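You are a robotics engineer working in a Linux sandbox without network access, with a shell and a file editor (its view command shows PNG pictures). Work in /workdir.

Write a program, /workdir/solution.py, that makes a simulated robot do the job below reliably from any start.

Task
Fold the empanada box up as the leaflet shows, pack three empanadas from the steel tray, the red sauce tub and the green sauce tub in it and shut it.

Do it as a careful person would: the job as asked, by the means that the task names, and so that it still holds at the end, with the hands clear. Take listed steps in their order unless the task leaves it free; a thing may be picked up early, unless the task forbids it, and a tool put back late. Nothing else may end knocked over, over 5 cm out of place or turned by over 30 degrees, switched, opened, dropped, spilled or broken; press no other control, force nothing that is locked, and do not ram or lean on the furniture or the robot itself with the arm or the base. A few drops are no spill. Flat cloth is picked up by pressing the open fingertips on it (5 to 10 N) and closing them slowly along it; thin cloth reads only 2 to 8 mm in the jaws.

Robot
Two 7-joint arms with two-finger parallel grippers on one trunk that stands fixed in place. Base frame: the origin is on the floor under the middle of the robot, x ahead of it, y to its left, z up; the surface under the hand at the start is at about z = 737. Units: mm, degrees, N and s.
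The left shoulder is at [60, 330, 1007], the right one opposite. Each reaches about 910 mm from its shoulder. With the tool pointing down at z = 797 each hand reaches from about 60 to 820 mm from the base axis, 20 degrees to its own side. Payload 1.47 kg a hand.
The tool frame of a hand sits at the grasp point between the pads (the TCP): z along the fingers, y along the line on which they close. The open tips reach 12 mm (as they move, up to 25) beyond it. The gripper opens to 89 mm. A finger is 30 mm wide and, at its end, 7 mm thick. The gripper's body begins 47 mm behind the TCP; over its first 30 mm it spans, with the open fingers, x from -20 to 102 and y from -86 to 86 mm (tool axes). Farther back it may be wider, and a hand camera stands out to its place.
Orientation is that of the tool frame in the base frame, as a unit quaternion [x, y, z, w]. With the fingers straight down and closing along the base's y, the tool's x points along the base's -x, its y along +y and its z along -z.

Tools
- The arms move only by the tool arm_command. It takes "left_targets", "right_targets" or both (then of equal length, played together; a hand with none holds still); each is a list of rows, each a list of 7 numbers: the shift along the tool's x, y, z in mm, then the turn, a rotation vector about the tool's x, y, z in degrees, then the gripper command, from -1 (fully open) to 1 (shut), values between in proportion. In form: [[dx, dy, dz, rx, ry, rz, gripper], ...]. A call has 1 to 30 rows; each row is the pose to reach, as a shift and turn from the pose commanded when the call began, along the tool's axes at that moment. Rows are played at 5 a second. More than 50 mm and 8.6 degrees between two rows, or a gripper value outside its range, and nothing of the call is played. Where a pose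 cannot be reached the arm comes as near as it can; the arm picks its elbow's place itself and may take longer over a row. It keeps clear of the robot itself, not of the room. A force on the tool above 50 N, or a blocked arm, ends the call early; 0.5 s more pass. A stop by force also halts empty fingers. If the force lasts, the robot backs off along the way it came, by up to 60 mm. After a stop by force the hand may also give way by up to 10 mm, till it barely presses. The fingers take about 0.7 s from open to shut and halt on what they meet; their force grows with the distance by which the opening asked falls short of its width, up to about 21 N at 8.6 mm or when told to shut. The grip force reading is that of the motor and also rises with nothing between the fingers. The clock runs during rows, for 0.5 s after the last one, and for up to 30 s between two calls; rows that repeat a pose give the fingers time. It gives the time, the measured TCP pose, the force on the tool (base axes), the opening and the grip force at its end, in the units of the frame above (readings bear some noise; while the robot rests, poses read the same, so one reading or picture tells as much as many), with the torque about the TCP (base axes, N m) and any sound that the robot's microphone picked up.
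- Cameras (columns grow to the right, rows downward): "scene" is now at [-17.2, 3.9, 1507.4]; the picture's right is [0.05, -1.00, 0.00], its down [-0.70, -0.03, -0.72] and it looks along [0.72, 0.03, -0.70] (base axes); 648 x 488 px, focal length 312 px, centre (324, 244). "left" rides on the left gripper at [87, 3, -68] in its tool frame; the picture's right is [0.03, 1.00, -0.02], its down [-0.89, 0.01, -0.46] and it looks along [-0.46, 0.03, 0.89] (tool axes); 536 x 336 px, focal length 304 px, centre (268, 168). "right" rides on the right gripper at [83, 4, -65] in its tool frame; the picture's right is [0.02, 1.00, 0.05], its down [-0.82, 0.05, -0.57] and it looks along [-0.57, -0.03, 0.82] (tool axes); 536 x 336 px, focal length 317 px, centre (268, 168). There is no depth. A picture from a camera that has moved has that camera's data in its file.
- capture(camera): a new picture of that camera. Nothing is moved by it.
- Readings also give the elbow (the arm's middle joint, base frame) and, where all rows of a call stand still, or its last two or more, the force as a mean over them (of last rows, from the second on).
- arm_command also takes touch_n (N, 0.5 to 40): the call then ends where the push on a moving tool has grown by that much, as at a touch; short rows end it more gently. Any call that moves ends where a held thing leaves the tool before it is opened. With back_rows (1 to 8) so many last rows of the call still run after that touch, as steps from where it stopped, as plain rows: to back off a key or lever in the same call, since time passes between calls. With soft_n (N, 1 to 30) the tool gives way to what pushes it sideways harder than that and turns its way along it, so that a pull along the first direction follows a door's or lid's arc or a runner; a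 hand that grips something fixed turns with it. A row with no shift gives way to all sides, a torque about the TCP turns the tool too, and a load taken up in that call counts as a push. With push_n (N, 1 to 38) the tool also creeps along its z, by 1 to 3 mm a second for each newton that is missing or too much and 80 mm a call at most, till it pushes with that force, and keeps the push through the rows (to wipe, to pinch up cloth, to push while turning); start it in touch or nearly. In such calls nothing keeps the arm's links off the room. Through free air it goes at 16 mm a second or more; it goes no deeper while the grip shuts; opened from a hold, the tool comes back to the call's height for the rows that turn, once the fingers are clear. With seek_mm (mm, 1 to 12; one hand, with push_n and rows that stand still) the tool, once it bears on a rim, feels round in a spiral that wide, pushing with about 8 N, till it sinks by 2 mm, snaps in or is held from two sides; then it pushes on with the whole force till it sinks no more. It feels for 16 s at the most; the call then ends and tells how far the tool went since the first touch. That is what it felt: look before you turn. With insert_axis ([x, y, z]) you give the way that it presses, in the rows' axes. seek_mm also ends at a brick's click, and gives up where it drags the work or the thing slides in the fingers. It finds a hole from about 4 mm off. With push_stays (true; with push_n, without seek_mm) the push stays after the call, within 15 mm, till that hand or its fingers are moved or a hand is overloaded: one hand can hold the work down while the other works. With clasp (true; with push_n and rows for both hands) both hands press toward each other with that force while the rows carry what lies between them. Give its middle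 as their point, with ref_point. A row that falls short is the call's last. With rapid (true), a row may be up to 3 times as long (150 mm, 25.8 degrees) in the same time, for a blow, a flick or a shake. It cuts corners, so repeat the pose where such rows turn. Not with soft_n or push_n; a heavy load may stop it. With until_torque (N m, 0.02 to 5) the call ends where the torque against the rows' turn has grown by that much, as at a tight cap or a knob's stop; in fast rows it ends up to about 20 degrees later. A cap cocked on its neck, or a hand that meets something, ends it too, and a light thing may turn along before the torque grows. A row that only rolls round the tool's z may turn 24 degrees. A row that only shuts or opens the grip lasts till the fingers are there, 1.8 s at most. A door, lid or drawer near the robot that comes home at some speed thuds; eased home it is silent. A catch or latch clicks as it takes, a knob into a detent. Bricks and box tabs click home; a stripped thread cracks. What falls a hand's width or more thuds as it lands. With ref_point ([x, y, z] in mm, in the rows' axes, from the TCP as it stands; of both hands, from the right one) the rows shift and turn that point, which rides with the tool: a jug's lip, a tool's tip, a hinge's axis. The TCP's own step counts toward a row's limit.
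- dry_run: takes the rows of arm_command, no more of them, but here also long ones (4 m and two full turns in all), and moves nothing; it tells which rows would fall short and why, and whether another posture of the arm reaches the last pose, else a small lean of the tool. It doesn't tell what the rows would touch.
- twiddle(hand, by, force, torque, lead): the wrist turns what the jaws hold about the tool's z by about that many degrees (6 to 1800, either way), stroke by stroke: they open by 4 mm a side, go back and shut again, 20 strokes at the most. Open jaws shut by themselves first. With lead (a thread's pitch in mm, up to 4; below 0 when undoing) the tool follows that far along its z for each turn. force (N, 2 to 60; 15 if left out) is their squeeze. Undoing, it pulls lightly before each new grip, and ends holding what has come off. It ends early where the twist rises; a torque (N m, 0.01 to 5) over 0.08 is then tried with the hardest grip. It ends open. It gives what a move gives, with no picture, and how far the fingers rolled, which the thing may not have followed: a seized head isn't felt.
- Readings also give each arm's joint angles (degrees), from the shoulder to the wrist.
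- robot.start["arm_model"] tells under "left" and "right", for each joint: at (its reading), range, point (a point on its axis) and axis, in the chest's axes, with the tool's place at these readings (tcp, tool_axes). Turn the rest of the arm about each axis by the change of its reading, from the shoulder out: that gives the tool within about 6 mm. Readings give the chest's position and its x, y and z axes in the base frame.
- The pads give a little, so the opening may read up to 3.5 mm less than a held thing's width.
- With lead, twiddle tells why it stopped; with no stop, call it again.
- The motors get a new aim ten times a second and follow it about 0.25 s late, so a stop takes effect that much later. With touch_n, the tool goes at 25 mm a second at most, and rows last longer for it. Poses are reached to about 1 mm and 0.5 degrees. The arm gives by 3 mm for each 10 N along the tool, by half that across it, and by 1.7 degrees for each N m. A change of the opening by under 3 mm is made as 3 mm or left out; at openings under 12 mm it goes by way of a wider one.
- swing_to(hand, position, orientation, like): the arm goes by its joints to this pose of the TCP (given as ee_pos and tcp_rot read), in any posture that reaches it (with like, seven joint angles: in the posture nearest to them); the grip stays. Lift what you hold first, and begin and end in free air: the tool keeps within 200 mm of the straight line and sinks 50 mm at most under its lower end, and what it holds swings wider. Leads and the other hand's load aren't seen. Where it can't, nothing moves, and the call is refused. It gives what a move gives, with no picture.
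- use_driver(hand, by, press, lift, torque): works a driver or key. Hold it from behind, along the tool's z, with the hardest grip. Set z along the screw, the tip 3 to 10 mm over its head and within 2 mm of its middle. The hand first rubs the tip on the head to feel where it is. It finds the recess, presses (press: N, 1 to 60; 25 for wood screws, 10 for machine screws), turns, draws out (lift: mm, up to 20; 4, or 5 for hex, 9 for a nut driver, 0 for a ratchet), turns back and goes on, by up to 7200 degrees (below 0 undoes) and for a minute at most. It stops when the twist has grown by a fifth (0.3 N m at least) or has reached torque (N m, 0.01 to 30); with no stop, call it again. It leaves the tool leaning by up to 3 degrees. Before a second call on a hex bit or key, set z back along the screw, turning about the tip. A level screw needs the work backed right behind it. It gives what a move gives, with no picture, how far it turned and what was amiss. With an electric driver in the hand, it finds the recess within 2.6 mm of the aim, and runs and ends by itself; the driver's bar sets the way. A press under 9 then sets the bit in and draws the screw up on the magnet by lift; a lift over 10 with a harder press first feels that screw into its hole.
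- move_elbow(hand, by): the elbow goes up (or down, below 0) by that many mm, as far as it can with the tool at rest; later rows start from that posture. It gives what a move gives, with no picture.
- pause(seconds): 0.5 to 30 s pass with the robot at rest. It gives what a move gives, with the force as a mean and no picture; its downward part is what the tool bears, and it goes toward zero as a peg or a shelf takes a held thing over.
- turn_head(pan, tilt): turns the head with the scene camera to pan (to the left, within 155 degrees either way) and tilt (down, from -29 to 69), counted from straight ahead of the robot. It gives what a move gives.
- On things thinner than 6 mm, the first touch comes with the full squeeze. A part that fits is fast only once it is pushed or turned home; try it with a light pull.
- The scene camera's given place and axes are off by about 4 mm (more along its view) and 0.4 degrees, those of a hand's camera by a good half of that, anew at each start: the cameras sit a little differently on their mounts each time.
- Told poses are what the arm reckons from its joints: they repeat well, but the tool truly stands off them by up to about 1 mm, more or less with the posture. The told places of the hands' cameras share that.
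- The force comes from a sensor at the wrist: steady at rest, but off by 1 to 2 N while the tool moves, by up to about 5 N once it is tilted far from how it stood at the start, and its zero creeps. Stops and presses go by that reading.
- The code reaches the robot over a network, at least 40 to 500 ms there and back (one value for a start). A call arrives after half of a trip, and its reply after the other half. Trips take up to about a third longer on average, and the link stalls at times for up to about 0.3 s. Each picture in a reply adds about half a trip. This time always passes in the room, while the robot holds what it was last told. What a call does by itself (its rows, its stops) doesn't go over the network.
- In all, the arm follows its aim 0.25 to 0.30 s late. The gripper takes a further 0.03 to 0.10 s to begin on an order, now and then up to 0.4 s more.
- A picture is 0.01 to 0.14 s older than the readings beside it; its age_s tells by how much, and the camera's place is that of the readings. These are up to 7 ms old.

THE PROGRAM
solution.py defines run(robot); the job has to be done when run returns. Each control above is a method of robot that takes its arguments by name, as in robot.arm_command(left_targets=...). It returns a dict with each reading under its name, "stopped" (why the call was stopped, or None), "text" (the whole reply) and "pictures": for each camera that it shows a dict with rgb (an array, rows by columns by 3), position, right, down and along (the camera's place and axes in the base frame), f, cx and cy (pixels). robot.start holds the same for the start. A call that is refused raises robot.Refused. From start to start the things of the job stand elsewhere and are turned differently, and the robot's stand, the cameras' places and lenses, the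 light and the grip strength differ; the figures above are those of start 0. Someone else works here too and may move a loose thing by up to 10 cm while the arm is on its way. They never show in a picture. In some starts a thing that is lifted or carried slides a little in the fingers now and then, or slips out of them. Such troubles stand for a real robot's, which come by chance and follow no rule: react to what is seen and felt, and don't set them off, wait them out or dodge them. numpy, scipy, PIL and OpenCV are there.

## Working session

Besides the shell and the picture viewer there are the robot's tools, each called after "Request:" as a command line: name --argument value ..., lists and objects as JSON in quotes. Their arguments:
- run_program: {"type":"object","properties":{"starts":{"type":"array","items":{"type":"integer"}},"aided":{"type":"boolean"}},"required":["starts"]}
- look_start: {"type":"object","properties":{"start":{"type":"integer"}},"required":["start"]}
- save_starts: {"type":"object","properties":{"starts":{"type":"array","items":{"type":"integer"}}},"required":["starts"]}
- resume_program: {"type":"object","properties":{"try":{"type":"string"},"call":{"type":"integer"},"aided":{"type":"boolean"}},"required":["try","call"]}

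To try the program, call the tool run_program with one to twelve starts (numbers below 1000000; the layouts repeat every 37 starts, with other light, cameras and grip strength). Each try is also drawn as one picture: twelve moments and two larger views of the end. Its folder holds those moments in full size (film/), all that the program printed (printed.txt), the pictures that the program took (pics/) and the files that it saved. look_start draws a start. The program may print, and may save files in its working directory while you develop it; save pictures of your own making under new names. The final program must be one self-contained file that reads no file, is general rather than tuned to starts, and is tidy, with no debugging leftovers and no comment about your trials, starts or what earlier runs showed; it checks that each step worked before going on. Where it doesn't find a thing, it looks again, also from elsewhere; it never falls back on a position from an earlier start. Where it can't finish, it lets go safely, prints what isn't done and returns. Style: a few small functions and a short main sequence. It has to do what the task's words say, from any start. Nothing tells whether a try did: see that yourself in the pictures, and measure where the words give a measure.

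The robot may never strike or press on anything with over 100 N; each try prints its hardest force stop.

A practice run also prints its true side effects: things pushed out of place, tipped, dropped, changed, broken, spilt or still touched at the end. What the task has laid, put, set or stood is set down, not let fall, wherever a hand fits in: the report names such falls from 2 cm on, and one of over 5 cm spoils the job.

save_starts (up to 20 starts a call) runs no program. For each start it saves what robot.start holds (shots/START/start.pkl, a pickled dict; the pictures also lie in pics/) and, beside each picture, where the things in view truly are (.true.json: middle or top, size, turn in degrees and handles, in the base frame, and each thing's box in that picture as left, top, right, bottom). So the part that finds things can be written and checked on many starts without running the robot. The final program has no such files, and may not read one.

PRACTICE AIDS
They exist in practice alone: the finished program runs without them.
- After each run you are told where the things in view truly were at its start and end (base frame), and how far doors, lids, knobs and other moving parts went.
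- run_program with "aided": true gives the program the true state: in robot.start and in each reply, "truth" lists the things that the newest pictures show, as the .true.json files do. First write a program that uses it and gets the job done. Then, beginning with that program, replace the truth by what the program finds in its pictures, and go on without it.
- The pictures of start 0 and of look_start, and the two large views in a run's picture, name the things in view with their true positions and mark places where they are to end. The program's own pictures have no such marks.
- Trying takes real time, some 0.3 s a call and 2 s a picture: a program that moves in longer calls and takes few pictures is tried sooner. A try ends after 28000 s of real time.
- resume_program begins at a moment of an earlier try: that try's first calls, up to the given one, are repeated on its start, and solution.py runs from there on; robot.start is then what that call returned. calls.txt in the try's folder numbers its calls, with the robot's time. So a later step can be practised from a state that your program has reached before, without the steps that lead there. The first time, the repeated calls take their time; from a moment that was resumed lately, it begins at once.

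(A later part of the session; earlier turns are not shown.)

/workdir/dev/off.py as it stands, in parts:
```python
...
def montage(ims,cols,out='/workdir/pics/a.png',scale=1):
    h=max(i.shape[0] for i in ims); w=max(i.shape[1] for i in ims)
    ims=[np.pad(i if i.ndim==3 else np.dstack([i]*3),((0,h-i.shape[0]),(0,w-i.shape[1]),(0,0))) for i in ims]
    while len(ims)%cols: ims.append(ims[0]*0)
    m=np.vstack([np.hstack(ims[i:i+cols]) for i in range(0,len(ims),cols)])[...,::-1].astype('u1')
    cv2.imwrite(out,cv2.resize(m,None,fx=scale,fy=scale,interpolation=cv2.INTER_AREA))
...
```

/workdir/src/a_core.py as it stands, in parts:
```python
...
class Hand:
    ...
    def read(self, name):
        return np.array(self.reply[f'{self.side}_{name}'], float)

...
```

```bash
cd /workdir && cat src/d_fold.py
```

```text
# ---------------------------------------------------------------- moving and holding the box

def drag_flat(rig, box, table, *goals):
    """Slides the flat blank through the goal frames under one fingertip of each hand."""
    def ease(hand, spot):
        """The finger has to stay over the table and within reach."""
        points = [frame.world(spot) for frame in (box, *goals)]
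        return min(min(table.local(p)[0] - 30, 720 - hand.stretch(p), 40) for p in points) - abs(spot[0]) / 10

    for hand, y, away in ((rig.left, box.D + box.H, Y), (rig.right, -box.D / 2 - box.H / 2, -Y)):
        spot = max((vec(x, y, 12) for x in range(-75, 76, 15)), key=lambda spot: ease(hand, spot))
        hand.travel(box.pose(spot, upright(-away, 20, away), 0, tip(0, -HALF_FINGER)), box.origin[2] + 90)
        hand.touch_down(20)
    places = [np.r_[box.origin, box.yaw]] * 4
    for goal in goals:
        way = np.r_[goal.origin, goal.yaw] - places[-1]
        count = 2 + int(max(np.linalg.norm(way[:3]) / 6, abs(way[3]) / 1.2))
        places += list(places[-1] + np.linspace(0, way, count)[1:])
    rig.slide(*[[Frame(place[:3], place[3]).pose(box.local(hand.p), box.axes.T @ hand.R, 0, 0 * Z) for place in places]
                for hand in rig.hands], 7)
    box.origin, box.yaw = goals[-1].origin.copy(), goals[-1].yaw
    for hand in rig.hands:
        hand.shift(8 * Z, step=4)


def clear_of_tray(table, tray, box, ahead):
    """How far along the table's edge the box must stay, if it reaches this far ahead of its middle."""
    rim = table.local(border(tray.world(TRAY_CORNERS)))
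    return rim[rim[:, 0] < box.W + 2 * box.H + 20, 1].max(initial=-300) + ahead + 20


def bring_to_edge(rig, box, table, tray):
    """Lays the blank along the table's edge, so that a finger can get under its near side."""
    def spare_reach(y):
        """The left wrist must keep off its shoulder, the right one near enough to its own."""
        left, right = table.world([(box.H - 20, y + 220, 210), (box.H - 20 + box.W / 2, y - box.D / 2, 285)])
        return min(np.linalg.norm(left - SHOULDER['left']) - 280, 705 - np.linalg.norm(right - SHOULDER['right']))

    along = max(clear_of_tray(table, tray, box, box.D / 2 + 2 * box.H + 7), max(range(120, 400, 10), key=spare_reach))
    room = table.world(vec(0, along - 60, 0))[0] - PLATFORM
    overhang = np.clip(room - 30, 14, 22)
    goal = Frame(table.world(vec(box.W / 2 + box.H - overhang, along, 0)), table.yaw)
    for _ in range(5):
        x, y, _ = table.local(box.origin)
        hook = -table.local(box.world(vec(-box.W / 2 - box.H, 30 - box.D / 2, 0)))[0]
        if abs(hook - overhang) < 6 and abs(box.yaw - table.yaw) < 3.5 and -15 < y - along < 30:
            return
        by_way_of = (Frame(table.world(vec(x, along, 0)), box.yaw) if y < along - 15
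                     else Frame(goal.world((y - along) * Y), goal.yaw))
        with rig.attempt():
            drag_flat(rig, box, table, by_way_of, goal)
        survey(rig, rig.right, box, -40)
    raise Failed("the blank did not come to the table's edge")


def pin(hand, box):
    """Holds the blank down by its base with the shut fingers."""
    hand.travel(box.pose(vec(10, box.D / 2 - 40, 12), upright(X, 15, Y)), box.origin[2] + 100)
    hand.touch_down(20)
    hand.press(30)
    for _ in range(4):
        force = hand.read('wrist_force')
        if np.linalg.norm(force[:2]) < 4 and force[2] > 22:
            break
        hand.press(30, 0.55 * force * vec(1, 1, 0))


def side_hold(box, side, end=1):
    """Where and how a hand grips a side wall from the back (end 1) or from the front (end -1)."""
    return vec(side * box.W / 2, 30 * end, box.H - 27), upright(-end * Y, 45, end * Y)


def front_hold(box):
    """Where and how the right hand grips the rolled front wall."""
    return vec(0, 2.5 - box.D / 2, box.H - 22), upright(X)


def hold(hand, box, wall, grip, thickest=4):
    if hand.holds != wall:
        if hand.holds:
            hand.release()
        hand.travel(box.pose(*grip, 46, tip()), box.origin[2] + 115)
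        hand.pinch(wall, thickest)


def hold_side(hand, box, side):
    hold(hand, box, f'{SIDES[side]} side', side_hold(box, side, 1 if hand.side == 'left' else -1))


def hold_front(right, box):
    hold(right, box, 'front wall', front_hold(box), 8.5)


def tip_back(left, box, side, start, end):
    """Tips the blank, held by a side wall, about the lid's crease."""
    hold_side(left, box, side)
    left.move(*[box.pitched(-angle, box.D / 2 + box.H).pose(*side_hold(box, side))
                for angle in np.linspace(start, end, 11)])


def draw_near(rig, box):
    """Draws the blank toward the robot by its near side, if the right wrist would not reach its far side."""
    lack = np.linalg.norm(box.world(vec(box.W / 2 + 40, -box.D / 2 - 190, 220)) - SHOULDER['right']) - 685
    if lack > 0:
        with rig.attempt():
            hold_side(rig.left, box, -1)
            box.origin = box.world(-min(lack + 10, 40) * X)
            rig.left.move(box.pose(*side_hold(box, -1)), step=4)
        survey(rig, rig.right, box, -70)


def best_place(rig, box, table, tray, *wrists):
    """The place on the table, near to the right arm, where the left wrist reaches these points of the box frame."""
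    def merit(frame):
        points = frame.world([(0, box.D / 2 + 130, 290), *wrists])
        left = np.linalg.norm(points - SHOULDER['left'], axis=1)
        right = np.linalg.norm(frame.world((0, -box.D / 2 - 240, 200)) - SHOULDER['right'])
        spare = min(*(left - 290), *(655 - left), *(points[:, 0] - 170), right - 280,
                    700 - rig.right.stretch(frame.world(-box.D / 2 * Y)), 25)
        return spare - (rig.right.stretch(frame.origin) + abs(frame.yaw - table.yaw)) / 10

    nearest = max(clear_of_tray(table, tray, box, box.D / 2 + 25), table.local(vec(450, 70, 0))[1])
    return max((Frame(table.world(vec(x + (box.W + box.D * abs(sind(turn))) / 2, nearest + y, 0)), table.yaw + turn)
                for x in (14, 34, 54, 74) for y in range(0, 300, 15) for turn in range(-12, 19, 6)), key=merit)


def carry(rig, box, goal):
    """Takes the box by its front wall to the goal frame, unless it stands there."""
    for _ in range(4):
        if distance(box, goal) < 8 and abs(box.yaw - goal.yaw) < 3:
            return
        with rig.attempt():
            hold_front(rig.right, box)
            rig.right.move(*[frame.pitched(angle, -box.D / 2).pose(*front_hold(box))
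                             for frame, angle in ((box, 8), (goal, 8), (goal, 0))], step=8, turn=2)
            box.origin, box.yaw = goal.origin.copy(), goal.yaw
        survey(rig, rig.left, box, 200, 460)
    raise Failed('the box could not be moved within reach')


# ---------------------------------------------------------------- the leaflet's steps

def fold_near_side(rig, box, overbend):
    """The left hand pins the base; one pad of the right hand lifts the overhanging side and lays it over."""
    right, R, gap = rig.right, rot(X, 20) @ upright(Y, 14.5, -X), 87
    rig.left.park()
    pin(rig.left, box)
    survey(rig, right, box, -90)

    def pad(angle, off=0):
        along, inward = rot(Y, angle) @ -X, rot(Y, angle) @ Z
        p = along * (box.H - 3) + 12 * (R[:, 2] if R[:, 2] @ inward < 0 else -along)
        return box.pose(vec(-box.W / 2, 30 - box.D / 2, 0) + p + off, R, gap, tip(gap, 0, -gap / 2))

    start = max(box.angle['near side'] - 30, 0)
    right.travel(pad(start, vec(-10, 0, 25)), box.origin[2] + 120)
    right.shift(-25 * Z, step=8)
    right.move(pad(start), step=3)
    right.move(*[pad(angle) for angle in np.r_[start:40:3, np.linspace(max(start, 40), overbend, 15)]])
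    right.dwell()
    right.move(*[pad(angle) for angle in np.linspace(overbend, 55, 12)])
    right.shift(80 * Z)
    rig.left.shift(30 * Z, step=10)


def roll_panel(hand, frame, crease, axis, spot, R, start, overbend):
    """Pinches a panel at a spot, rolls it about its crease, waits for the crease to set and lets go."""
    def holding(angle, gap=0.0):
        return frame.pose(crease + rot(axis, angle) @ spot, rot(axis, angle) @ R, gap, tip())

    hand.move(holding(start, hand.gap), step=15)
    hand.pinch('panel')
    hand.move(*[holding(angle) for angle in np.linspace(start, overbend, 30)])
    hand.dwell()
    hand.move(*[holding(angle) for angle in np.linspace(overbend, 0.62 * overbend, 12)])
    hand.release()


def approach(hand, frame, crease, axis, spot, R, start, height, gap=56):
    """Brings the open jaws in line with a panel, just short of it."""
    turn = rot(axis, start)
    hand.travel(frame.pose(crease + turn @ (spot - 60 * R[:, 2]), turn @ R, gap), height)


def fold_far_side(rig, box, overbend):
    """With the blank tipped up, the right hand takes the far side by its front ear and rolls it over."""
    hinge = (box.pitched(-21, box.D / 2 + box.H), vec(box.W / 2, 0, 1), -Y,
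             vec(box.H - 16, -box.D / 2 - 25, 0), upright(X, 90, -Y), box.angle['far side'])
    approach(rig.right, *hinge, box.origin[2] + 190)
    tip_back(rig.left, box, -1, 0, 21)
    roll_panel(rig.right, *hinge, overbend + 4)
    tip_back(rig.left, box, -1, 21, 0)


def fold_ear(rig, box, overbend, side, end):
    """One finger sweeps the ear inward while the other backs the side wall."""
    if end < 0:
        hold_side(rig.left, box, side)
    else:
        hold_front(rig.right, box)
    hand, corner = rig.right if end < 0 else rig.left, vec(side * box.W / 2, end * (box.D / 2 - CARD), 28)

    def finger(angle, wide=0):
        inward = 44 * sind(angle) + 1 - wide
        gap = max(inward + 2, 13)
        return box.pose(corner + vec(-side * inward, end * 44 * cosd(angle), 0), upright(-end * Y, 35, end * Y), gap,
                        tip(gap, HALF_FINGER, side * end * gap / 2))

    hand.travel(finger(-45, 35 if side < 0 else 3), box.origin[2] + 130)
    hand.move(*[finger(angle) for angle in np.linspace(45, overbend, 14)], step=9)
    hand.dwell()
    hand.move(*[finger(angle) for angle in np.linspace(overbend, 60, 8)])
    hand.shift(70 * Z, step=20)


def raise_front(rig, box):
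    """Gets the back of a finger under the front wall, stands it up and tips its inner part over the ears."""
    right, H, r = rig.right, box.H, 2 * box.H - 12

    def pusher(y, z, lean=25, gap=H - 6):
        return box.pose(vec(0, y - box.D / 2, z), upright(X, lean, -Y), gap, tip(gap, 0, -gap / 2 - 7))

    right.travel(pusher(-2 * H - 15, 56, 45, 0), box.origin[2] + 160)
    tip_back(rig.left, box, 1, 0, 15)
    right.move(pusher(-2 * H + 24, 56, 45, 0), step=10)
    tip_back(rig.left, box, 1, 15, 0)
    way = [pusher(-r * cosd(a), r * sind(a), np.interp(a, (50, 90), (45, 25)), np.interp(a, (50, 90), (0, H - 6)))
           for a in range(42, 91, 6)]
    right.move(*way, *[pusher(3 + (H - 9) * cosd(a), H + 2 + (H - 18) * sind(a)) for a in range(90, -1, -15)], step=8)


def roll_front(rig, box, _):
    """Rolls the front wall over the ears and pinches its foot home."""
    right, H = rig.right, box.H

    def closer(angle, off=0):
        """One pad backs the front wall, the other draws the inner wall in."""
        r, lean = H - np.interp(angle, (0, 60), (15, 10)), np.interp(angle, (0, 60), (25, 0))
        gap = (5 + r * cosd(angle)) / cosd(lean)
        return box.pose(vec(0, 4 + r * cosd(angle) - box.D / 2, H + 3 - r * sind(angle)) + off,
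                        upright(X, lean, -Y), gap, tip(gap, 0, -gap / 2))

    def foot(gap, lean=0):
        return box.pose(vec(0, -1 - box.D / 2, 7), upright(X, lean, -Y), gap, tip(gap, 0, max(gap, 7) / 2))

    if box.angle['front'] < 30:
        raise_front(rig, box)
    else:
        hold_side(rig.left, box, 1)
        right.travel(closer(0, vec(0, -50, 20)), box.origin[2] + 150)
    right.move(*[closer(angle) for angle in range(10, 61, 10)], foot(24), foot(14), step=8)
    for lean in (5, 7, 9, 9):
        right.move(foot(0), foot(0), foot(0), foot(0, lean), foot(0), turn=2)
        right.dwell()
        if right.opening() < 7.5:
            break
    right.pinch('front wall', 8.5)
    right.release()


def seat_tabs(rig, box):
    """Presses on the rolled wall until both tabs have clicked into their slots."""
    left, right = rig.hands
    for x, force in ((0, 10), (-50, 18), (50, 18), (0, 30), (-50, 30), (50, 30)):
        with rig.attempt():
            hold_side(left, box, 1)
            right.travel(box.pose(vec(x, 3.5 - box.D / 2, box.H + 16), upright(X, 15, -X)), box.origin[2] + 110)
            right.touch_down(22)
            right.press(force)
            right.shift(40 * Z, step=10)
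        if rig.clicks >= 2:
            box.angle.update({name: 90.0 for name, angle in box.angle.items() if angle > 45})
            left.release()
            right.park()
            return
        survey(rig, right, box, -70)
    raise Failed('the tabs did not click home')


def on_lid(box, angle, far):
    """A point of the lid's middle line, with the back wall upright and the lid bent by the angle."""
    return vec(0, box.D / 2 + 1, box.H + 3) + rot(X, angle) @ Z * far


def span(box, front, back):
    """The waypoint that puts the two fingertips on two points of the box's middle plane."""
    line = back - front
    return box.pose((front + back) / 2, upright(X, heading(line[1:]), -Y), np.linalg.norm(line))


def straddle(box, angle, off=0.0):
    """One finger on the back wall, the other on the lid."""
    low = np.interp(angle, (36, 90), (14, 24))
    far = np.sqrt(80 ** 2 - (low * sind(angle)) ** 2) - low * cosd(angle)
    return span(box, on_lid(box, angle, far) + off * Y, on_lid(box, 0, -low) + off * Y)


def behind(box, angle, far):
    """The backs of the shut fingers on an arc round the back wall's crease."""
    return box.pose(box.D / 2 * Y + rot(X, angle) @ Y * far, upright(X, 45, Y), 0, tip(0, 0, 7))


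def stand_back_up(left, box, length):
    """Lifts the lid from behind and pushes the back wall upright."""
    left.move(*[behind(box, angle, length - np.interp(angle, (45, 80), (18, 50))) for angle in range(19, 85, 5)],
              straddle(box, 28, 45), straddle(box, 28), step=11)


def lean_away(right, box):
    """Opens the hold on the front wall and leans out of the lid's way; the outer finger keeps the box from sliding."""
    right.holds = None
    right.move(*[box.pose(vec(0, -1 - box.D / 2, box.H - 22), upright(X, lean, -Y), gap, tip(gap, 0, gap / 2))
                 for lean, gap in ((0, 7), (0, 16), (15, 24), (30, 28), (44, 28))], step=3, turn=4)


def raise_back(rig, box, _):
    """Tips the box to get a finger under the lid, then creases back wall and lid; an uncreased lid sinks back."""
    (left, right), length = rig.hands, box.D + 2 * box.H - 13
    tipped = [box.pitched(angle, -box.D / 2).pose(*front_hold(box)) for angle in np.linspace(0, 25, 11)]
    bend = [straddle(box, angle) for angle in range(30, 67, 3)]
    left.park()
    left.travel(behind(box, 17, length + 40), box.origin[2] + 150)
    hold_front(right, box)
    right.move(*tipped)
    left.move(behind(box, 19, length - 18), step=10)
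    right.move(*tipped[::-1])
    stand_back_up(left, box, length)
    lean_away(right, box)
    left.move(*bend)
    left.dwell()
    left.move(*bend[::-1], straddle(box, 30, 130), step=7)


def lid_frame(box):
    """Origin on the lid's crease, y along the lid, z out of its inner face."""
    return Frame(box.panels()['lid'][1], box.yaw, box.angle['back'] + box.angle['lid'])


def fold_wing(rig, box, overbend, side):
    """Takes a wing by its front end and rolls it over onto the lid."""
    hinge = (lid_frame(box), vec(side * (box.W / 2 - 4), box.D - 47, 0), -side * Y, side * 47 * X,
             rot(Z, 7 * side) @ upright(X, 90, Y), box.angle[f'{SIDES[side]} wing'])
    hold_front(rig.right, box)
    rig.left.park()
    approach(rig.left, *hinge, box.origin[2] + 340)
    roll_panel(rig.left, *hinge, overbend + 5)


def fold_flap(rig, box, overbend):
    """Takes the flap by its edge and folds it in; it must stay springy, to hold the lid shut."""
    hinge = lid_frame(box), vec(25, box.D - 7, 0), X, (box.H - 30) * Y, upright(X, 90, Y), box.angle['flap']
    hold_side(rig.right, box, -1)
    rig.left.park()
    approach(rig.left, *hinge, box.origin[2] + 340, 76)
    roll_panel(rig.left, *hinge, overbend + 3)


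def fold(rig, box, name, aim, action, *args):
    """Bends a crease past its aim, so that it springs back to it, and looks whether it has."""
    overbend = aim / SET
    for slack in (6, 8, 10, 15):
        with rig.attempt():
            action(rig, box, overbend, *args)
            box.angle = box.bent(name, aim)
        if name in ('back', 'flap') or 'wing' in name:
            survey(rig, rig.left, box, 200, 460, dict.fromkeys(('back', 'lid', name, 'flap')))
        elif 'back' in name:
            survey(rig, rig.left, box, 60, 340, [name])
        else:
            survey(rig, rig.right, box, -70, 310, [name])
        if box.angle[name] > aim - slack:
            return
        if box.angle[name] > 0.8 * aim:
            overbend = min(overbend * aim / box.angle[name], 160)
    raise Failed(f'the {name} did not stay folded')


def fold_walls(rig, box):
    fold(rig, box, 'near side', 90, fold_near_side)
    draw_near(rig, box)
    fold(rig, box, 'far side', 85, fold_far_side)
    for side in (-1, 1):
        fold(rig, box, f'{SIDES[side]} front ear', 87, fold_ear, side, -1)
    fold(rig, box, 'front', 88, roll_front)
    seat_tabs(rig, box)


def fold_lid(rig, box, table, tray):
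    behind_ears = [(side * (box.W / 2 + 65), box.D / 2 + 190, 250) for side in SIDES]
    carry(rig, box, best_place(rig, box, table, tray, *behind_ears, (0, 1.5 * box.D + 2 * box.H + 190, 300)))
    for side in (-1, 1):
        fold(rig, box, f'{SIDES[side]} back ear', 90, fold_ear, side, 1)
    fold(rig, box, 'back', 38, raise_back)
    over_wings = lid_frame(box).world([(side * box.W / 2, 470, 0) for side in SIDES])
    carry(rig, box, best_place(rig, box, table, tray, *box.local(over_wings)))
    for side in (1, -1):
        fold(rig, box, f'{SIDES[side]} wing', 92, fold_wing, side)
    fold(rig, box, 'flap', 55, fold_flap)
    carry(rig, box, best_place(rig, box, table, tray, (0, 1.5 * box.D + box.H + 200, 300)))
    rig.let_go()
```

```bash
cd /workdir && cat src/e_pack.py src/f_main.py; cat dev/mk.sh dev/full.py dev/tr.sh dev/off.py; ls dev; ls -d runs/* 2>/dev/null | tail -20; ls
```

```text
# ---------------------------------------------------------------- packing

def food_under(rig, hand, spot, height):
    """The empanadas and tubs seen from above a spot; near the shoulder, the wrist turns aside."""
    with suppress(Failed):
        hand.hover(spot, height, np.interp(hand.stretch(spot), (300, 400), (65, 0)))
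    view, white = rig.view(hand.side), rig.white[hand.side]
    return [*find_empanadas(view, spot, white), *find_tubs(view, spot, white)]


def is_inside(box, item):
    return (abs(box.local(item.origin)[:2]) < vec(box.W, box.D) / 2 - 15).all()


def food_in_box(rig, hand, box):
    return [item for item in food_under(rig, hand, box.world(vec(20, 15, CARD)), 328) if is_inside(box, item)]


def finger_room(item, others, box, tray):
    """The free way beyond an item's faces, toward its -y and +y; a tall tub meets the finger where it is thicker."""
    rims = [other.rim(1 if other.kind == 'empanada' else 1.27) for other in others if not is_among(other, [item])]
    rims.append(border(box.panels()['base'][2]))
    if item.kind == 'empanada':
        rims.append(border(tray.world(0.8 * TRAY_CORNERS)))
    x, y, _ = item.local(np.vstack(rims)).T
    return [max((way * y)[(abs(x) < 19) & (way * y > 0)].min(initial=80) - item.width / 2, 0) for way in (-1, 1)]


def choose(rig, hand, box, tray, kind):
    """The item of a kind outside the box that is easiest to grip, and its neighbours."""
    middle = tray.origin * vec(1, 1, 0) + (box.origin[2] + 4) * Z
    for offset in ((0, 0), (0, 150), (130, 0), (-130, 0), (0, -150)):
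        items = [item for item in food_under(rig, hand, middle + vec(*offset, 0), 350) if not is_inside(box, item)]
        wanted = [item for item in items if item.kind == kind]
        if wanted:
            return max(wanted, key=lambda item: sum(finger_room(item, items, box, tray))), items
    raise Failed(f'no {kind} was found')


def look_closely(rig, hand, rough, others):
    """The item and its neighbours as they lie now."""
    close = food_under(rig, hand, rough.origin, 220)
    for item in close:
        if item.kind == rough.kind and is_among(item, [rough]):
            return item, close + [other for other in others if not is_among(other, close)]
    raise Failed(f'the {rough.kind} is no longer where it was seen')


def berth(box, item, packed):
    """Where an item is to lie: empanadas along the sides and the back, tubs in the room between them."""
    w, d, r = box.W / 2, box.D / 2, item.width / 2
    if item.kind == 'empanada':
        x, y = w - 16 - r, 17 + item.length / 2 - d
        spots = [Frame(box.world(p), box.yaw + yaw) for p, yaw in
                 ((vec(x, y, CARD), 90), (vec(-x, y, CARD), -90), (vec(0, d - 11 - r, CARD), 180))]
        return max(spots, key=lambda spot: min([60] + [distance(spot, other) for other in packed]))
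    spots = box.world([(x, y, CARD) for x in np.linspace(r + 30 - w, w - r - 30, 25)
                       for y in np.linspace(r + 18 - d, d - r - 7, 35)])
    free = np.min([[-cv2.pointPolygonTest(other.rim()[:, :2].astype(np.float32), spot[:2], True) - r + 3
                    for spot in spots] for other in packed], 0)
    if item.kind != FOOD[-1]:
        apart = np.linalg.norm(spots[:, None] - spots, axis=2) - 2 * r
        free = np.minimum(free, np.minimum(apart, free).max(1))
    return Frame(spots[free.argmax()], box.yaw + 90)


def best_grip(hand, item, others, goal, box, tray):
    """The tool's axes in the item's frame and the fingers' room; a tub's frame is turned to suit."""
    ways = []
    for item.yaw in [item.yaw] if item.kind == 'empanada' else range(0, 360, 15):
        room = finger_room(item, others, box, tray)
        for R in (upright(X), upright(-X)):
            roll = max(abs(hand.wrist_roll(*frame.pose(0, R)[:2])) for frame in (item, goal))
            ways.append((min(*room, 25) - roll / 20, item.yaw, R, room))
    _, item.yaw, R, room = max(ways, key=lambda way: way[0])
    return R, room


def feel_way(hand, item, *waypoints):
    """Moves slowly among the food, and gives up at a touch."""
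    for p, R, gap in waypoints:
        if hand.move((p, R, gap), step=2.5, touch_n=3 if gap == hand.gap else 6):
            raise Failed(f'a finger did not get down beside the {item.kind}')


def surround_tub(hand, item, R):
    above, around = [item.pose(z * Z, R, item.width + 12) for z in (40, 15)]
    hand.travel(above, item.origin[2] + 100)
    feel_way(hand, item, around)


def surround_empanada(hand, item, R, room):
    """Eases an empanada away from its nearest neighbour and brings the fingertips round it, just off the tray."""
    tight = 1 if room[1] < room[0] else -1
    draw = max(min(18 - min(room), max(room) - 19), 0)
    first = np.clip((min(room) - 7) / 2, -1.5, 4)
    second = max(min(first, min(room) - 8), -draw / 2)
    easing = [(-3 - draw, 13), (second, 13), (second, 8), (-1 - draw, 7)] if min(room) < 18 else []

    def jaws(near, z, far=draw + 4):
        """Pads this far beyond the tight and the roomy face, tips this high."""
        return item.pose(vec(0, tight * (near - far) / 2, z), R, item.width + near + far)

    hand.travel(jaws(first, 40), item.origin[2] + 100)
    low = jaws(first, 14 if tight > 0 else 20)
    tub_in_the_way = hand.move(low, step=2.5, touch_n=3)
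    if tub_in_the_way:
        feel_way(hand, item, *[jaws(first + out, z) for out, z in ((0, 35), (-10, 35), (-10, 27), (7, 26))], low)
    feel_way(hand, item, *[jaws(*at) for at in easing])
    for near, z, far in ((4, 7, 4), (-1, 8.5, 2), (-6, 8.5, 7)):
        feel_way(hand, item, jaws(near - draw, z, far + draw))
        hand.touch_down(15, 2.5)
        if item.local(hand.p + hand.R @ tip(hand.gap))[2] < 4:
            hand.shift(tip(item.width - 4) - tip(hand.gap) + 3.5 * Z)
            item.origin = item.world(tight * (min(near, 0) - draw) * Y)
            return
    raise Failed('the fingertips did not reach the tray')


def is_centred(rig, hand, item):
    """Whether the empanada between the fingers still ends where it was seen to end."""
    plan = Map(rig.view(hand.side), item.origin + 8 * Z, 100, 1, rig.white[hand.side])
    over_end = item.world(-item.width / 4 * Y) + np.outer((0.33, 0.7), hand.R[:, 0]) * item.length
    return np.ptp((plan.yellow + plan.red)[plan.cover([over_end])]) > 0.55


def squeeze(hand, item):
    """Closes the jaws a little more each time, until they hold the item gently; pastry gives more than a tub."""
    give = 6.2 if item.kind == 'empanada' else 4
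    for gap in item.width - np.arange(give, 12, 1.4):
        hand.shift(0, gap + give + 1)
        hand.move((hand.p, hand.R, gap), (hand.p, hand.R, gap))
        if hand.read('grip_force') > 3.3 and hand.opening() > gap + 1:
            hand.holds = item.kind
            return
    raise Failed(f'the {item.kind} was not between the fingers')


def set_down(hand, box, waypoint):
    """Carries the item over the walls and lowers it; lets go only if it got all the way down."""
    p, R, gap = waypoint
    above = p + (box.H + 22) * Z
    hand.travel((above, R, gap), above[2])
    for _ in range(2):
        hand.touch_down(hand.p[2] - p[2] + 8, 2)
        if hand.p[2] < p[2] + 14:
            hand.release(6, 60)
            return True
        hand.shift(6 * Z)
    return False


def bring_over(rig, hand, item, others, goal, box, tray):
    """Lays an item in its berth; an empanada rim first, so that the knuckles lean away from the wall."""
    R, room = best_grip(hand, item, others, goal, box, tray)
    if item.kind == 'empanada':
        surround_empanada(hand, item, R, room)
        if not is_centred(rig, hand, item):
            raise Failed('the empanada has moved')
    else:
        surround_tub(hand, item, R)
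    squeeze(hand, item)
    grip = item.local(hand.p), R, hand.gap, 0 * Z
    hand.shift(35 * Z, step=9)
    if not set_down(hand, box, goal.pitched(-15 * (item.kind == 'empanada'), item.width / 2).pose(*grip)):
        set_down(hand, box, item.pose(*grip))
        raise Failed(f'the {item.kind} did not get down into the box')


def keep_in_place(rig, hand, box, place):
    """Looks for the box, and brings it back if it has been pushed away."""
    survey(rig, hand, box, 15, 330)
    if distance(box, place) > 15 or abs(box.yaw - place.yaw) > 8:
        rig.let_go()
        carry(rig, box, place)
        rig.let_go()


def pack(rig, box, tray):
    """Brings over what the box still lacks; what has slipped into it is picked up and laid properly."""
    hand = rig.left if rig.right.stretch(box.origin) > max(700, rig.left.stretch(tray.origin) + 70) else rig.right
    place, filled = Frame(box.origin, box.yaw), []
    for _ in range(5 * len(FOOD)):
        keep_in_place(rig, hand, box, place)
        inside = food_in_box(rig, hand, box)
        packed = [item for item in inside if is_among(item, [Frame(box.world(p), 0) for p in filled])]
        stray = [item for item in inside if item not in packed]
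        lacking = [kind for kind in FOOD if [item.kind for item in packed].count(kind) < FOOD.count(kind)]
        if not lacking:
            return
        with rig.attempt():
            rough, others = (stray[0], inside) if stray else choose(rig, hand, box, tray, lacking[0])
            item, others = look_closely(rig, hand, rough, others)
            goal = berth(box, item, packed)
            bring_over(rig, hand, item, others, goal, box, tray)
            filled.append(box.local(goal.origin))
    raise Failed(f'the box still lacks: {", ".join(sorted(set(lacking)))}')


# ---------------------------------------------------------------- shutting

def block_front(right, box):
    """Sets the shut fingers before the front wall, so that the box cannot slide."""
    stop = box.pose(vec(0, -box.D / 2 - 2, box.H - 12), upright(X, 55, -Y), 0, tip(0, 0, -7))
    right.travel((stop[0] - 25 * box.axes[:, 1], *stop[1:]), box.origin[2] + 130)
    right.move(stop, step=8)


def shut_lid(rig, box):
    """The left hand stands the back wall up and lowers the lid; the right hand tucks the flap in."""
    (left, right), lid, flap = rig.hands, box.D - 6, box.H - 6

    def cup(height, inset):
        """One finger holds the lid's edge at this height over the walls, the other bends the flap."""
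        angle = np.degrees(np.arccos(height / lid))
        edge = on_lid(box, angle, lid)
        down = np.sqrt(max((flap - 14) ** 2 - (edge[1] + box.D / 2 - inset) ** 2, 0))
        return span(box, vec(0, inset - box.D / 2, max(edge[2] - down, box.H + 11)), on_lid(box, angle, lid - 28))

    for hand in rig.hands:
        hand.park()
    block_front(right, box)
    left.travel(behind(box, 19, box.H + lid + 30), box.origin[2] + 300)
    stand_back_up(left, box, box.H + lid)
    if left.move(*[straddle(box, angle) for angle in range(30, 73, 3)], touch_n=12):
        raise Failed('a wing met a side wall')
    right.shift(-50 * box.axes[:, 1])
    if right.travel(cup(flap + 35, -22), box.origin[2] + box.H + 130, touch_n=12):
        raise Failed('the lid stands too high')
    right.move(*[cup(*at) for at in ((flap + 12, -14), (flap + 12, -8), (flap + 12, 2), (flap + 12, 16), (flap, 15),
                                     (flap - 15, 11), (15, 6), (10, -15), (-1, -15))], step=5, turn=4)
    right.dwell()
    right.shift(50 * Z, step=8)
    left.release(0)
    left.park()


def shut(rig, box):
    """Shuts the lid until it stays down and hides the food."""
    for _ in range(3):
        with rig.attempt():
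            shut_lid(rig, box)
            box.angle.update(back=88.0, lid=92.0, flap=88.0)
        survey(rig, rig.right, box, -40, 330, ('lid',))
        if 84 < box.angle['lid'] < 104 and not food_in_box(rig, rig.right, box):
            return
    raise Failed('the lid did not stay down')


# ---------------------------------------------------------------- the job

def run(robot):
    rig, undone = Rig(robot), 'folded, packed or shut'
    try:
        box, scene = measure_blank(rig)
        table = find_table_edge(scene, box)
        tray = look_for_tray(rig, scene, box, table)
        bring_to_edge(rig, box, table, tray)
        fold_walls(rig, box)
        fold_lid(rig, box, table, tray)
        undone = 'packed or shut'
        pack(rig, box, tray)
        undone = 'shut'
        shut(rig, box)
    except Failed as trouble:
        print(f'The box is not {undone}: {trouble}.')
    rig.let_go()
#!/bin/bash
# build an experiment: sources + debug + stdin
cd /workdir; cat src/[a-y]_*.py dev/dbg.py dev/exp.py - > solution.py; python3 -m py_compile solution.py; python3 dev/names.py
_bte=bring_to_edge
def bring_to_edge(rig,box,table,tray):
    rig.robot.ref=box
    log('box %.1f %.1f %.1f z%.1f'%(box.W,box.D,box.H,box.origin[2]),'table',table.origin[0],round(table.yaw,1),'tray',fm(tray.origin),tray.yaw)
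    WORLD.update(table=(table.origin,table.yaw),tray=(tray.origin,tray.yaw))
    _bte(rig,box,table,tray)
def main(robot,rig): _run(robot); robot.look('end')
#!/bin/bash
cd /workdir; for d in runs/$1_*; do echo "== ${d#*start} $(grep -h '^pinches' $d/log.txt | grep -o ' [0-9]*N.*')"; grep -E "PRINT|LOST|SHORT|FAIL|SOUND" $d/log.txt | cut -c1-110 | uniq -c | head -6; done
# offline helpers
import glob,pickle,sys,time
for f in sorted(glob.glob('/workdir/src/[a-y]_*.py')): exec(compile(open(f).read(),f,'exec'))
np.set_printoptions(precision=1,suppress=True,linewidth=220)
def caps(run):
    o=[]
    with open(f'/workdir/runs/{run}/caps.pkl','rb') as f:
        while True:
            try: o.append(pickle.load(f))
            except EOFError: return o
def tru(r): return {t['name'].replace('empanada box','').strip() or 'box':t for t in r.get('truth') or []}
def montage(ims,cols,out='/workdir/pics/a.png',scale=1):
    h=max(i.shape[0] for i in ims); w=max(i.shape[1] for i in ims)
    ims=[np.pad(i if i.ndim==3 else np.dstack([i]*3),((0,h-i.shape[0]),(0,w-i.shape[1]),(0,0))) for i in ims]
    while len(ims)%cols: ims.append(ims[0]*0)
    m=np.vstack([np.hstack(ims[i:i+cols]) for i in range(0,len(ims),cols)])[...,::-1].astype('u1')
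    cv2.imwrite(out,cv2.resize(m,None,fx=scale,fy=scale,interpolation=cv2.INTER_AREA))
def view_of(r,err):
    k=list(r['pictures'])[0]; p=r['pictures'][k]
    if 'left_ee_pos' not in r:
        r=dict(r)
        for h in SHOULDER:
            q,R=SHOULDER[h]*vec(1,1.8,1)+vec(260,0,110),upright(X)
            if h==k: side=unit(np.cross(Z,p['right'])*-1); side=unit(np.cross(Z,p['right'])); R=upright(side,20,-side); q=p['position']-R@vec(85,2,-67)
            r.update({h+'_ee_pos':q,h+'_tcp_rot':Rotation.from_matrix(R).as_quat(),h+'_finger_gap':89,h+'_elbow':SHOULDER[h]*vec(-1,1.31,1.25)})
    return View(p,k,err[k],dict(left=r,right=r))
def views_of(C,err): return [view_of(r,err) for n,t,r in C]
def errs(): return {k:np.zeros(6) for k in('scene','left','right')}
def draw(box,v,z=2,crop=True):
    im=cv2.resize(v.rgb,None,fx=z,fy=z,interpolation=cv2.INTER_CUBIC).clip(0,255).astype('u1'); e=Edges(box,v); P=box.panels()
    at=v.project(e.points(P)); f,a,w=e.search(P,2); m=abs(((at-f)*a).sum(1))
    for p,s,ww,mm in zip(at,e.seen,w,m):
        if s: cv2.circle(im,tuple(int(x) for x in (p*z-.5)*16),int(16*1.3),(0,160,0) if ww>.4 and mm<1.5 else (255,0,0),-1,cv2.LINE_AA,4)
    if crop and v.name=='scene':
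        c=(at.mean(0)*z).astype(int); x0=max(0,c[0]-int(134*z)); y0=max(0,c[1]-int(84*z)); im=im[y0:y0+int(168*z),x0:x0+int(268*z)]
    return im
brief.sh
close.pkl
dbg.py
denttest.py
dry.py
ed.py
emp.py
ends.py
exp.py
fshow.py
full.py
last.sh
layouts.pkl
lib0.py
light.pkl
light.py
meas.pkl
mk.sh
mont.py
names.py
off.py
ortho.py
packonly.py
pics.sh
rect.py
res.py
rest.py
rimtest.py
seq.py
show.py
sliptest.py
sv.py
t_close.py
t_find.py
t_food.py
t_food2.py
t_leaf.py
t_lid.py
t_lost.py
t_meas.py
t_shape.py
t_shots.py
t_surv.py
t_swing.py
tr.sh
trays.py
runs/115_start342
runs/115_start376
runs/115_start412
runs/115_start421
runs/116_start164
runs/117_start132
runs/118_start132
runs/119_start132
runs/120_start1001
runs/120_start1002
runs/120_start1003
runs/120_start1006
runs/120_start1007
runs/120_start1008
runs/120_start1010
runs/120_start1013
runs/120_start1015
runs/120_start1018
runs/120_start1019
runs/120_start163
__pycache__
dev
pics
runs
shots
solution.py
solution_087.py
src
src_bak10
src_bak11
src_bak9
start0
```

```bash
cd /workdir && cat dev/dbg.py dev/exp.py; ls runs/120_start1003 runs/120_start1003/pics; cat runs/120_start1003/log.txt | head -20; cat dev/t_meas.py; cat dev/t_shots.py; ls shots | wc -l
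```

```text
# ======== development only
np.set_printoptions(precision=1,suppress=True,linewidth=200)
def log(*a):
    with open('log.txt','a') as f: f.write(' '.join(map(str,a))+'\n')
def fm(v): return ','.join('%.1f'%x for x in np.ravel(v))
class Spy:
    def __init__(s,robot):
        s.r=robot; s.start=robot.start; s.Refused=robot.Refused; s.truth={}; s.seen={}; s.verbose=False; s.ref=Frame((0,0,0),0); s.t=0; s.items=[]
        s.take(robot.start)
    def take(s,r):
        s.t=r.get('t',s.t)
        its=[t for t in r.get('truth') or [] if t['name'] in('empanada','sauce tub')]
        if its: s.items=its
        for t in r.get('truth') or []:
            s.truth[t['name'].replace('empanada box','').strip() or 'box']=t
    def news(s):
        o=[]
        for n,t in sorted(s.truth.items()):
            x=None
            if 'now' in t: x='%s=%d'%(''.join(w[0] for w in n.split()),round(t['now'])); s.seen.setdefault(n,x.split('=')[0]+'=0')
            if n=='box': x='box(%d,%d,%d)y%.0f t%s'%(*t['centre'],t['yaw'],t['tilt'])
            if x and s.seen.get(n)!=x: o.append(x); s.seen[n]=x
        return ' '.join(o)
    def note(s,*a): log('%.0f'%s.t,*a,s.news())
    def __getattr__(s,name):
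        f=getattr(s.r,name)
        def g(**kw):
            r=f(**kw); s.take(r); s.n=s.__dict__.get('n',0)+1
            if name=='capture':
                import pickle
                with open('caps.pkl','ab') as fh: pickle.dump((s.n,s.__dict__.get('tag',''),{**s.__dict__.get('last',s.start),**r}),fh)
            if 'left_ee_pos' in r: s.last=r
            if r.get('heard'): s.__dict__.setdefault('pinches',[]).append('#%d:%dc'%(s.n,r['heard'].count('click')))
            extra={k:v for k,v in r.items() if not k.startswith(('left','right','chest','head','stop')) and k not in('t','text','truth','pictures','taken','heard')}
            extra={k:v for k,v in extra.items() if not re.search(r'up to \d N',k)}
            st=r.get('stopped') or ''
            for w in ('thud','crack'):
                if w in r.get('text',''): i=r['text'].index(w); log('SOUND',r['text'][max(0,i-30):i+30].replace('\n','|'))
            if 'as much as was asked' in st: st='TOUCH'
            if name=='arm_command' and (s.verbose or extra or st not in('','TOUCH')):
                for h in('left','right'):
                    if h+'_targets' in kw:
                        F=np.array(r[h+'_wrist_force'])@s.ref.axes
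                        s.note('#%d'%s.n,h[0],fm(s.ref.local(r[h+'_ee_pos'])),'F',fm(F),'g%.0f'%r[h+'_finger_gap'],st[11:75],*extra)
            elif extra and name not in('dry_run','capture'): s.note(name,extra)
            return r
        return g
    def look(s,tag=''):
        s.capture(camera='scene'); x=s.news()
        if x or tag: log('%.0f #%d look'%(s.t,s.n),tag,x)
    def true_frame(s):
        t=s.truth['box']; yaw=t['yaw']
        return vec(*t['centre'][:2],t['foot_top_z'][0]),yaw
NAMES={'left side':'near side','right side':'far side','left front ear':'near front ear','right front ear':'far front ear','left back ear':'near back ear','right back ear':'far back ear','front wall':'front','wall top':'top','inner wall':'inner','back wall':'back','lid':'lid','left lid wing':'near wing','right lid wing':'far wing','lid flap':'flap'}
def short(n): return ''.join(w[0] for w in n.split()) if ' ' in n else n
import pickle,copy,traceback,builtins
def print(a): log('PRINT',a.replace('Trying again: ','')[:75])
CHEAT=False; WORLD={}
_refit=refit; QS=[]
def refit(*a): QS.append(_refit(*a)); return QS[-1]
_survey=survey
def survey(rig,hand,box,*a,**k):
    r=rig.robot; before=copy.deepcopy(box.__dict__); r.truth={}; n0=r.__dict__.get('n',0)
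    QS.clear()
    try: _survey(rig,hand,box,*a,**k); q=QS[-1]
    finally:
        if len(QS)>1: log('#%d LOST'%n0,fm(np.array(QS)*10))
        with open('surveys.pkl','ab') as f: pickle.dump(dict(n0=n0,n=r.n,before=before,after=copy.deepcopy(box.__dict__),args=a,world=WORLD,error=rig.error,white=rig.white,truth=r.truth,holds=[(h.holds,h.gap,h.lens,h.squint) for h in rig.hands]),f)
    o='%.0f #%d survey q%.2f'%(r.t,r.n,q or 0); T={NAMES[n]:t['now'] for n,t in r.truth.items() if n in NAMES}
    if 'box' in r.truth:
        p,yaw=r.true_frame(); d=box.local(p); o+=' at(%d,%d,%.0f) err(%.1f,%.1f,%.1f)'%(*p[:2],yaw,*d[:2],yaw-box.yaw)+(' TILT%s'%r.truth['box']['tilt'] if r.truth['box']['tilt'] else '')
        if CHEAT and np.linalg.norm(d[:2])>4: box.origin[:2]=p[:2]; box.yaw=yaw; o+=' CHEAT'
    for n,v in box.angle.items():
        t=T.get(n)
        if n in('top','inner'): continue
        if (n in('back','lid') and t is not None and abs(t-r.seen.get(n+'.',0))>3) or (len(a)>2 and n in list(a[2])[:1] and (n in('lid','back') or abs(v-before['angle'][n])>5)) or (t is not None and abs(t-v)>7.5):
            o+=' %s=%.0f/%s'%(short(n),v,'?' if t is None else round(t))
            if t is not None: r.seen[n+'.']=t
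            if CHEAT and t is not None and abs(t-v)>8: box.angle[n]=t; o+='CHEAT'
    if '=' in o or q<.7 or 'box' in r.truth and (np.linalg.norm(d[:2])>2.5 or np.linalg.norm(p-r.seen.get('at',0))>6): log(o)
    if 'box' in r.truth: r.seen['at']=p
    return q
_surround=surround_empanada
def surround_empanada(right,item,R,room):
    r=right.robot; t=min(r.items,key=lambda i:np.linalg.norm(i['centre']-item.origin)) if r.items else None
    n=r.n
    try: _surround(right,item,R,room)
    except Failed:
        log('#%d take'%n,item.kind,'room',fm(room),'tip',fm(item.local(right.p+right.R@tip(right.opening()))),(right.reply['stopped'] or '')[11:18],fm(right.read('wrist_force'))); raise
_squeeze=squeeze
def squeeze(right,item): _squeeze(right,item); right.robot.__dict__.setdefault('pinches',[]).append('%.0fN'%right.read('grip_force'))
_sd=set_down
def set_down(h,box,w):
    x=_sd(h,box,w); h.robot.pinches.append('(%.0f)'%((h.p+60*h.R[:,2]*x)[2]-w[0][2])); return x
_pinch=Hand.pinch
def pinch(s,*a):
    try: _pinch(s,*a)
    finally: s.robot.__dict__.setdefault('pinches',[]).append(round(s.opening(),1))
Hand.pinch=pinch
_arrive=Hand.arrive
def arrive(s,reply,w,pushed):
    why=_arrive(s,reply,w,pushed)
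    if why=='it fell short':
        p,R=s.measured(); r=s.robot
        log('#%d SHORT'%r.n,s.side,'>'.join(f.name for f in traceback.extract_stack()[-6:-2]),'aim',w[0].round(),'off',(p-w[0]).round(),np.linalg.norm(rotvec(R.T@w[1])).round(),'J',s.read('joint angles').round(),'wrist %d'%np.linalg.norm(w[0]-247*w[1][:,2]-SHOULDER[s.side]))
    return why
Hand.arrive=arrive
_run=run
def run(robot):
    robot=Spy(robot); rig=None; Hand.robot=robot
    if not all(k in (robot.start.get('pictures') or {}) for k in SHOULDER):
        robot.start=dict(robot.pause(seconds=.5)); robot.start['pictures']={k:robot.capture(camera=k)['pictures'][k] for k in SHOULDER}
    try: rig=Rig(robot); main(robot,rig)
    except Exception as e:
        log('#%d FAIL'%robot.n,' > '.join('%s:%d'%(f.name,f.lineno) for f in traceback.extract_tb(e.__traceback__)[1:]),repr(e)[:260])
        for h in rig.hands: log(h.side,h.p.round(),'J',h.read('joint angles').round(),'F',h.read('wrist_force')); robot.capture(camera=h.side)
        robot.look('end')
    log('pinches',*robot.__dict__.get('pinches',[]))
def trace(robot,k=4):
    """moves in short calls and looks after each"""
    robot.verbose=True; _m=Hand.move
    def move(s,*w,step=40.,turn=8.,**o):
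        if o or not robot.verbose: return _m(s,*w,step=step,turn=turn,**o)
        todo=list(s.steps(w,step,turn))
        for i in range(0,len(todo),k): _m(s,*todo[i:i+k],step=50,turn=8.5); robot.look()
    Hand.move=move
runs/120_start1003:
calls.txt
caps.pkl
film
film.png
log.txt
pics
printed.txt
solution.py

runs/120_start1003/pics:
000_left.json
000_left.png
000_right.json
000_right.png
000_scene.json
000_scene.png
011_scene.json
011_scene.png
013_scene.json
013_scene.png
015_scene.json
015_scene.png
026_scene.json
026_scene.png
PRINT The box is not folded, packed or shut: the blank was not found.
48 #21 look end box(496,170,746)y-10 t0
pinches
# offline test of measure_blank: t_meas.py MODE [starts]
import os
exec(open('/workdir/dev/off.py').read())
M=pickle.load(open('/workdir/dev/meas.pkl','rb'))
def aug(r,gain,cast,err):
    r=dict(r); k,p=list(r['pictures'].items())[0]; p=dict(p)
    p['rgb']=np.clip(p['rgb']*gain*cast,0,255).astype('u1')
    A=np.column_stack([p[x] for x in('right','down','along')]); p['position']=p['position']+A@err[:3]; A=A@Rotation.from_rotvec(err[3:],degrees=True).as_matrix()
    p['right'],p['down'],p['along']=A.T; r['pictures']={k:p}; return r
def setup(s,mode):
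    rs=np.random.RandomState(int(s)+1000*len(mode)); C=M[s][1]
    A={k:(rs.uniform(1.1,1.4) if 'b' in mode else rs.uniform(.6,.85) if 'd' in mode else 1, np.exp(rs.randn(3)*.05*('c' in mode)), rs.randn(6)*vec(3,3,4,.3,.3,.3)*('e' in mode)*(1 if k=='scene' else .5)) for k in('scene','left','right')}
    return [aug(r,*A[list(r['pictures'])[0]]) for _,_,r in C],tru(C[1][2])['box']
def one(s,mode):
    R,t=setup(s,mode); E=errs(); V=[view_of(r,E) for r in R]; scene=V[0]
    box=find_blank(scene)
    if not box: return None,V,None,t
    box.origin=scene.locate(scene.project(box.origin),t['foot_top_z'][0])
    return box,V,gauge(box,V,list(E.values())),t
GR=float(os.environ.get("GR",8)); GW=float(os.environ.get("GW",0)); RE=eval(os.environ.get("RE","(20,16,12,8,5,3,2,2)"))
if "gauge" not in globals():
    def gauge(box,V,mounts):
        fit(box,V[:1],SHAPE); fit(box,V[1:],PLACE,WIDE_SEARCH); return fit(box,V,SHAPE,WIDE_SEARCH,mounts)
def job(a):
    s,mode=a; box,V,q,t=one(s,mode)
    if not box: return s,0,np.full(6,99.)
    return s,q,np.r_[box.origin[:2]-t['centre'][:2],box.yaw-t['yaw'],box.W-t['size'][0],box.D-t['size'][1],box.H]
if __name__=='__main__' and len(sys.argv)>1:
    from multiprocessing import Pool
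    cv2.setNumThreads(0)
    for mode in sys.argv[1].split(','):
        t0=time.time()
        with Pool(2) as P: o=P.map(job,[(s,mode) for s in (sys.argv[2:] or M)])
        q=np.array([x[1] for x in o]); e=np.array([x[2] for x in o]); med=np.median(e,0)
        bad=[x for x in o if x[1]<.87 or (abs(x[2]-med)[:5]>(4,4,1,3,3)).any()]
        print(mode,'%.0fs'%(time.time()-t0),'q',np.percentile(q,(0,10,50)).round(2).tolist(),'med',med,'mad',np.median(abs(e-med),0),'bad',len(bad))
        for s,q,e in bad[:12]: print('  ',s,'%.2f'%q,e)
exec(open('/workdir/dev/off.py').read())
import json,os
def load(s):
    if s=='129r':
        r=caps('103_start129')[0][2]; T=tru(r)
    else:
        r=pickle.load(open(f'/workdir/shots/{s}/start.pkl','rb')); r['pictures']={'scene':r['pictures']['scene']}
        t=json.load(open(glob.glob(f'/workdir/shots/{s}/pics/*scene.true.json')[0])); T=tru(dict(truth=t if isinstance(t,list) else t['things']))
    return view_of(r,errs()),T
def job(s):
    v,T=load(s); t=T['box']; b=find_blank(v)
    eb=(99,99) if not b else (np.linalg.norm(v.locate(v.project(b.origin),t['foot_top_z'][0])[:2]-t['centre'][:2]),b.yaw-t['yaw'])
    box=Box((*t['centre'][:2],t['foot_top_z'][0]),t['yaw'],t['size'][0]/212)
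    table=find_table_edge(v,box)
    try: w=card_colour(v,box)
    except Exception: v.arms=v.arms[:1]; w=card_colour(v,box)
    tray=find_tray(v,box,table,w); tt=T.get('steel tray')
    et=(0,0) if not tt else (99,99) if not tray else (np.linalg.norm(tray.origin[:2]-tt['centre'][:2]),(tray.yaw-tt['yaw'])%180-90)
    return s,*eb,table.origin[0],table.yaw,*et
if __name__=='__main__':
    from multiprocessing import Pool
    cv2.setNumThreads(0)
    with Pool(2) as P: o=P.map(job,sys.argv[1:] or sorted(os.listdir('/workdir/shots'))+['129r'])
    lay=np.array([int(x[0].strip('r'))%37 for x in o]); a=np.array([x[1:] for x in o])
    for l in set(lay): a[lay==l,2:4]-=np.median(a[lay==l,2:4],0)
    print(np.percentile(abs(a),(50,95),axis=0))
    for x,r,l in zip(o,a,lay):
        if (abs(r)>(22,3,15,2,30,8)).any(): print(x[0],l,r)
172
```

```bash
cd /workdir && python3 - <<'E'
exec(open('dev/off.py').read())
ims=[cv2.imread(f'runs/120_start1003/pics/{n}.png')[...,::-1] for n in ('011_scene','000_left','013_scene','000_right')]
montage(ims,2)
E
```

```text
(no output)
```

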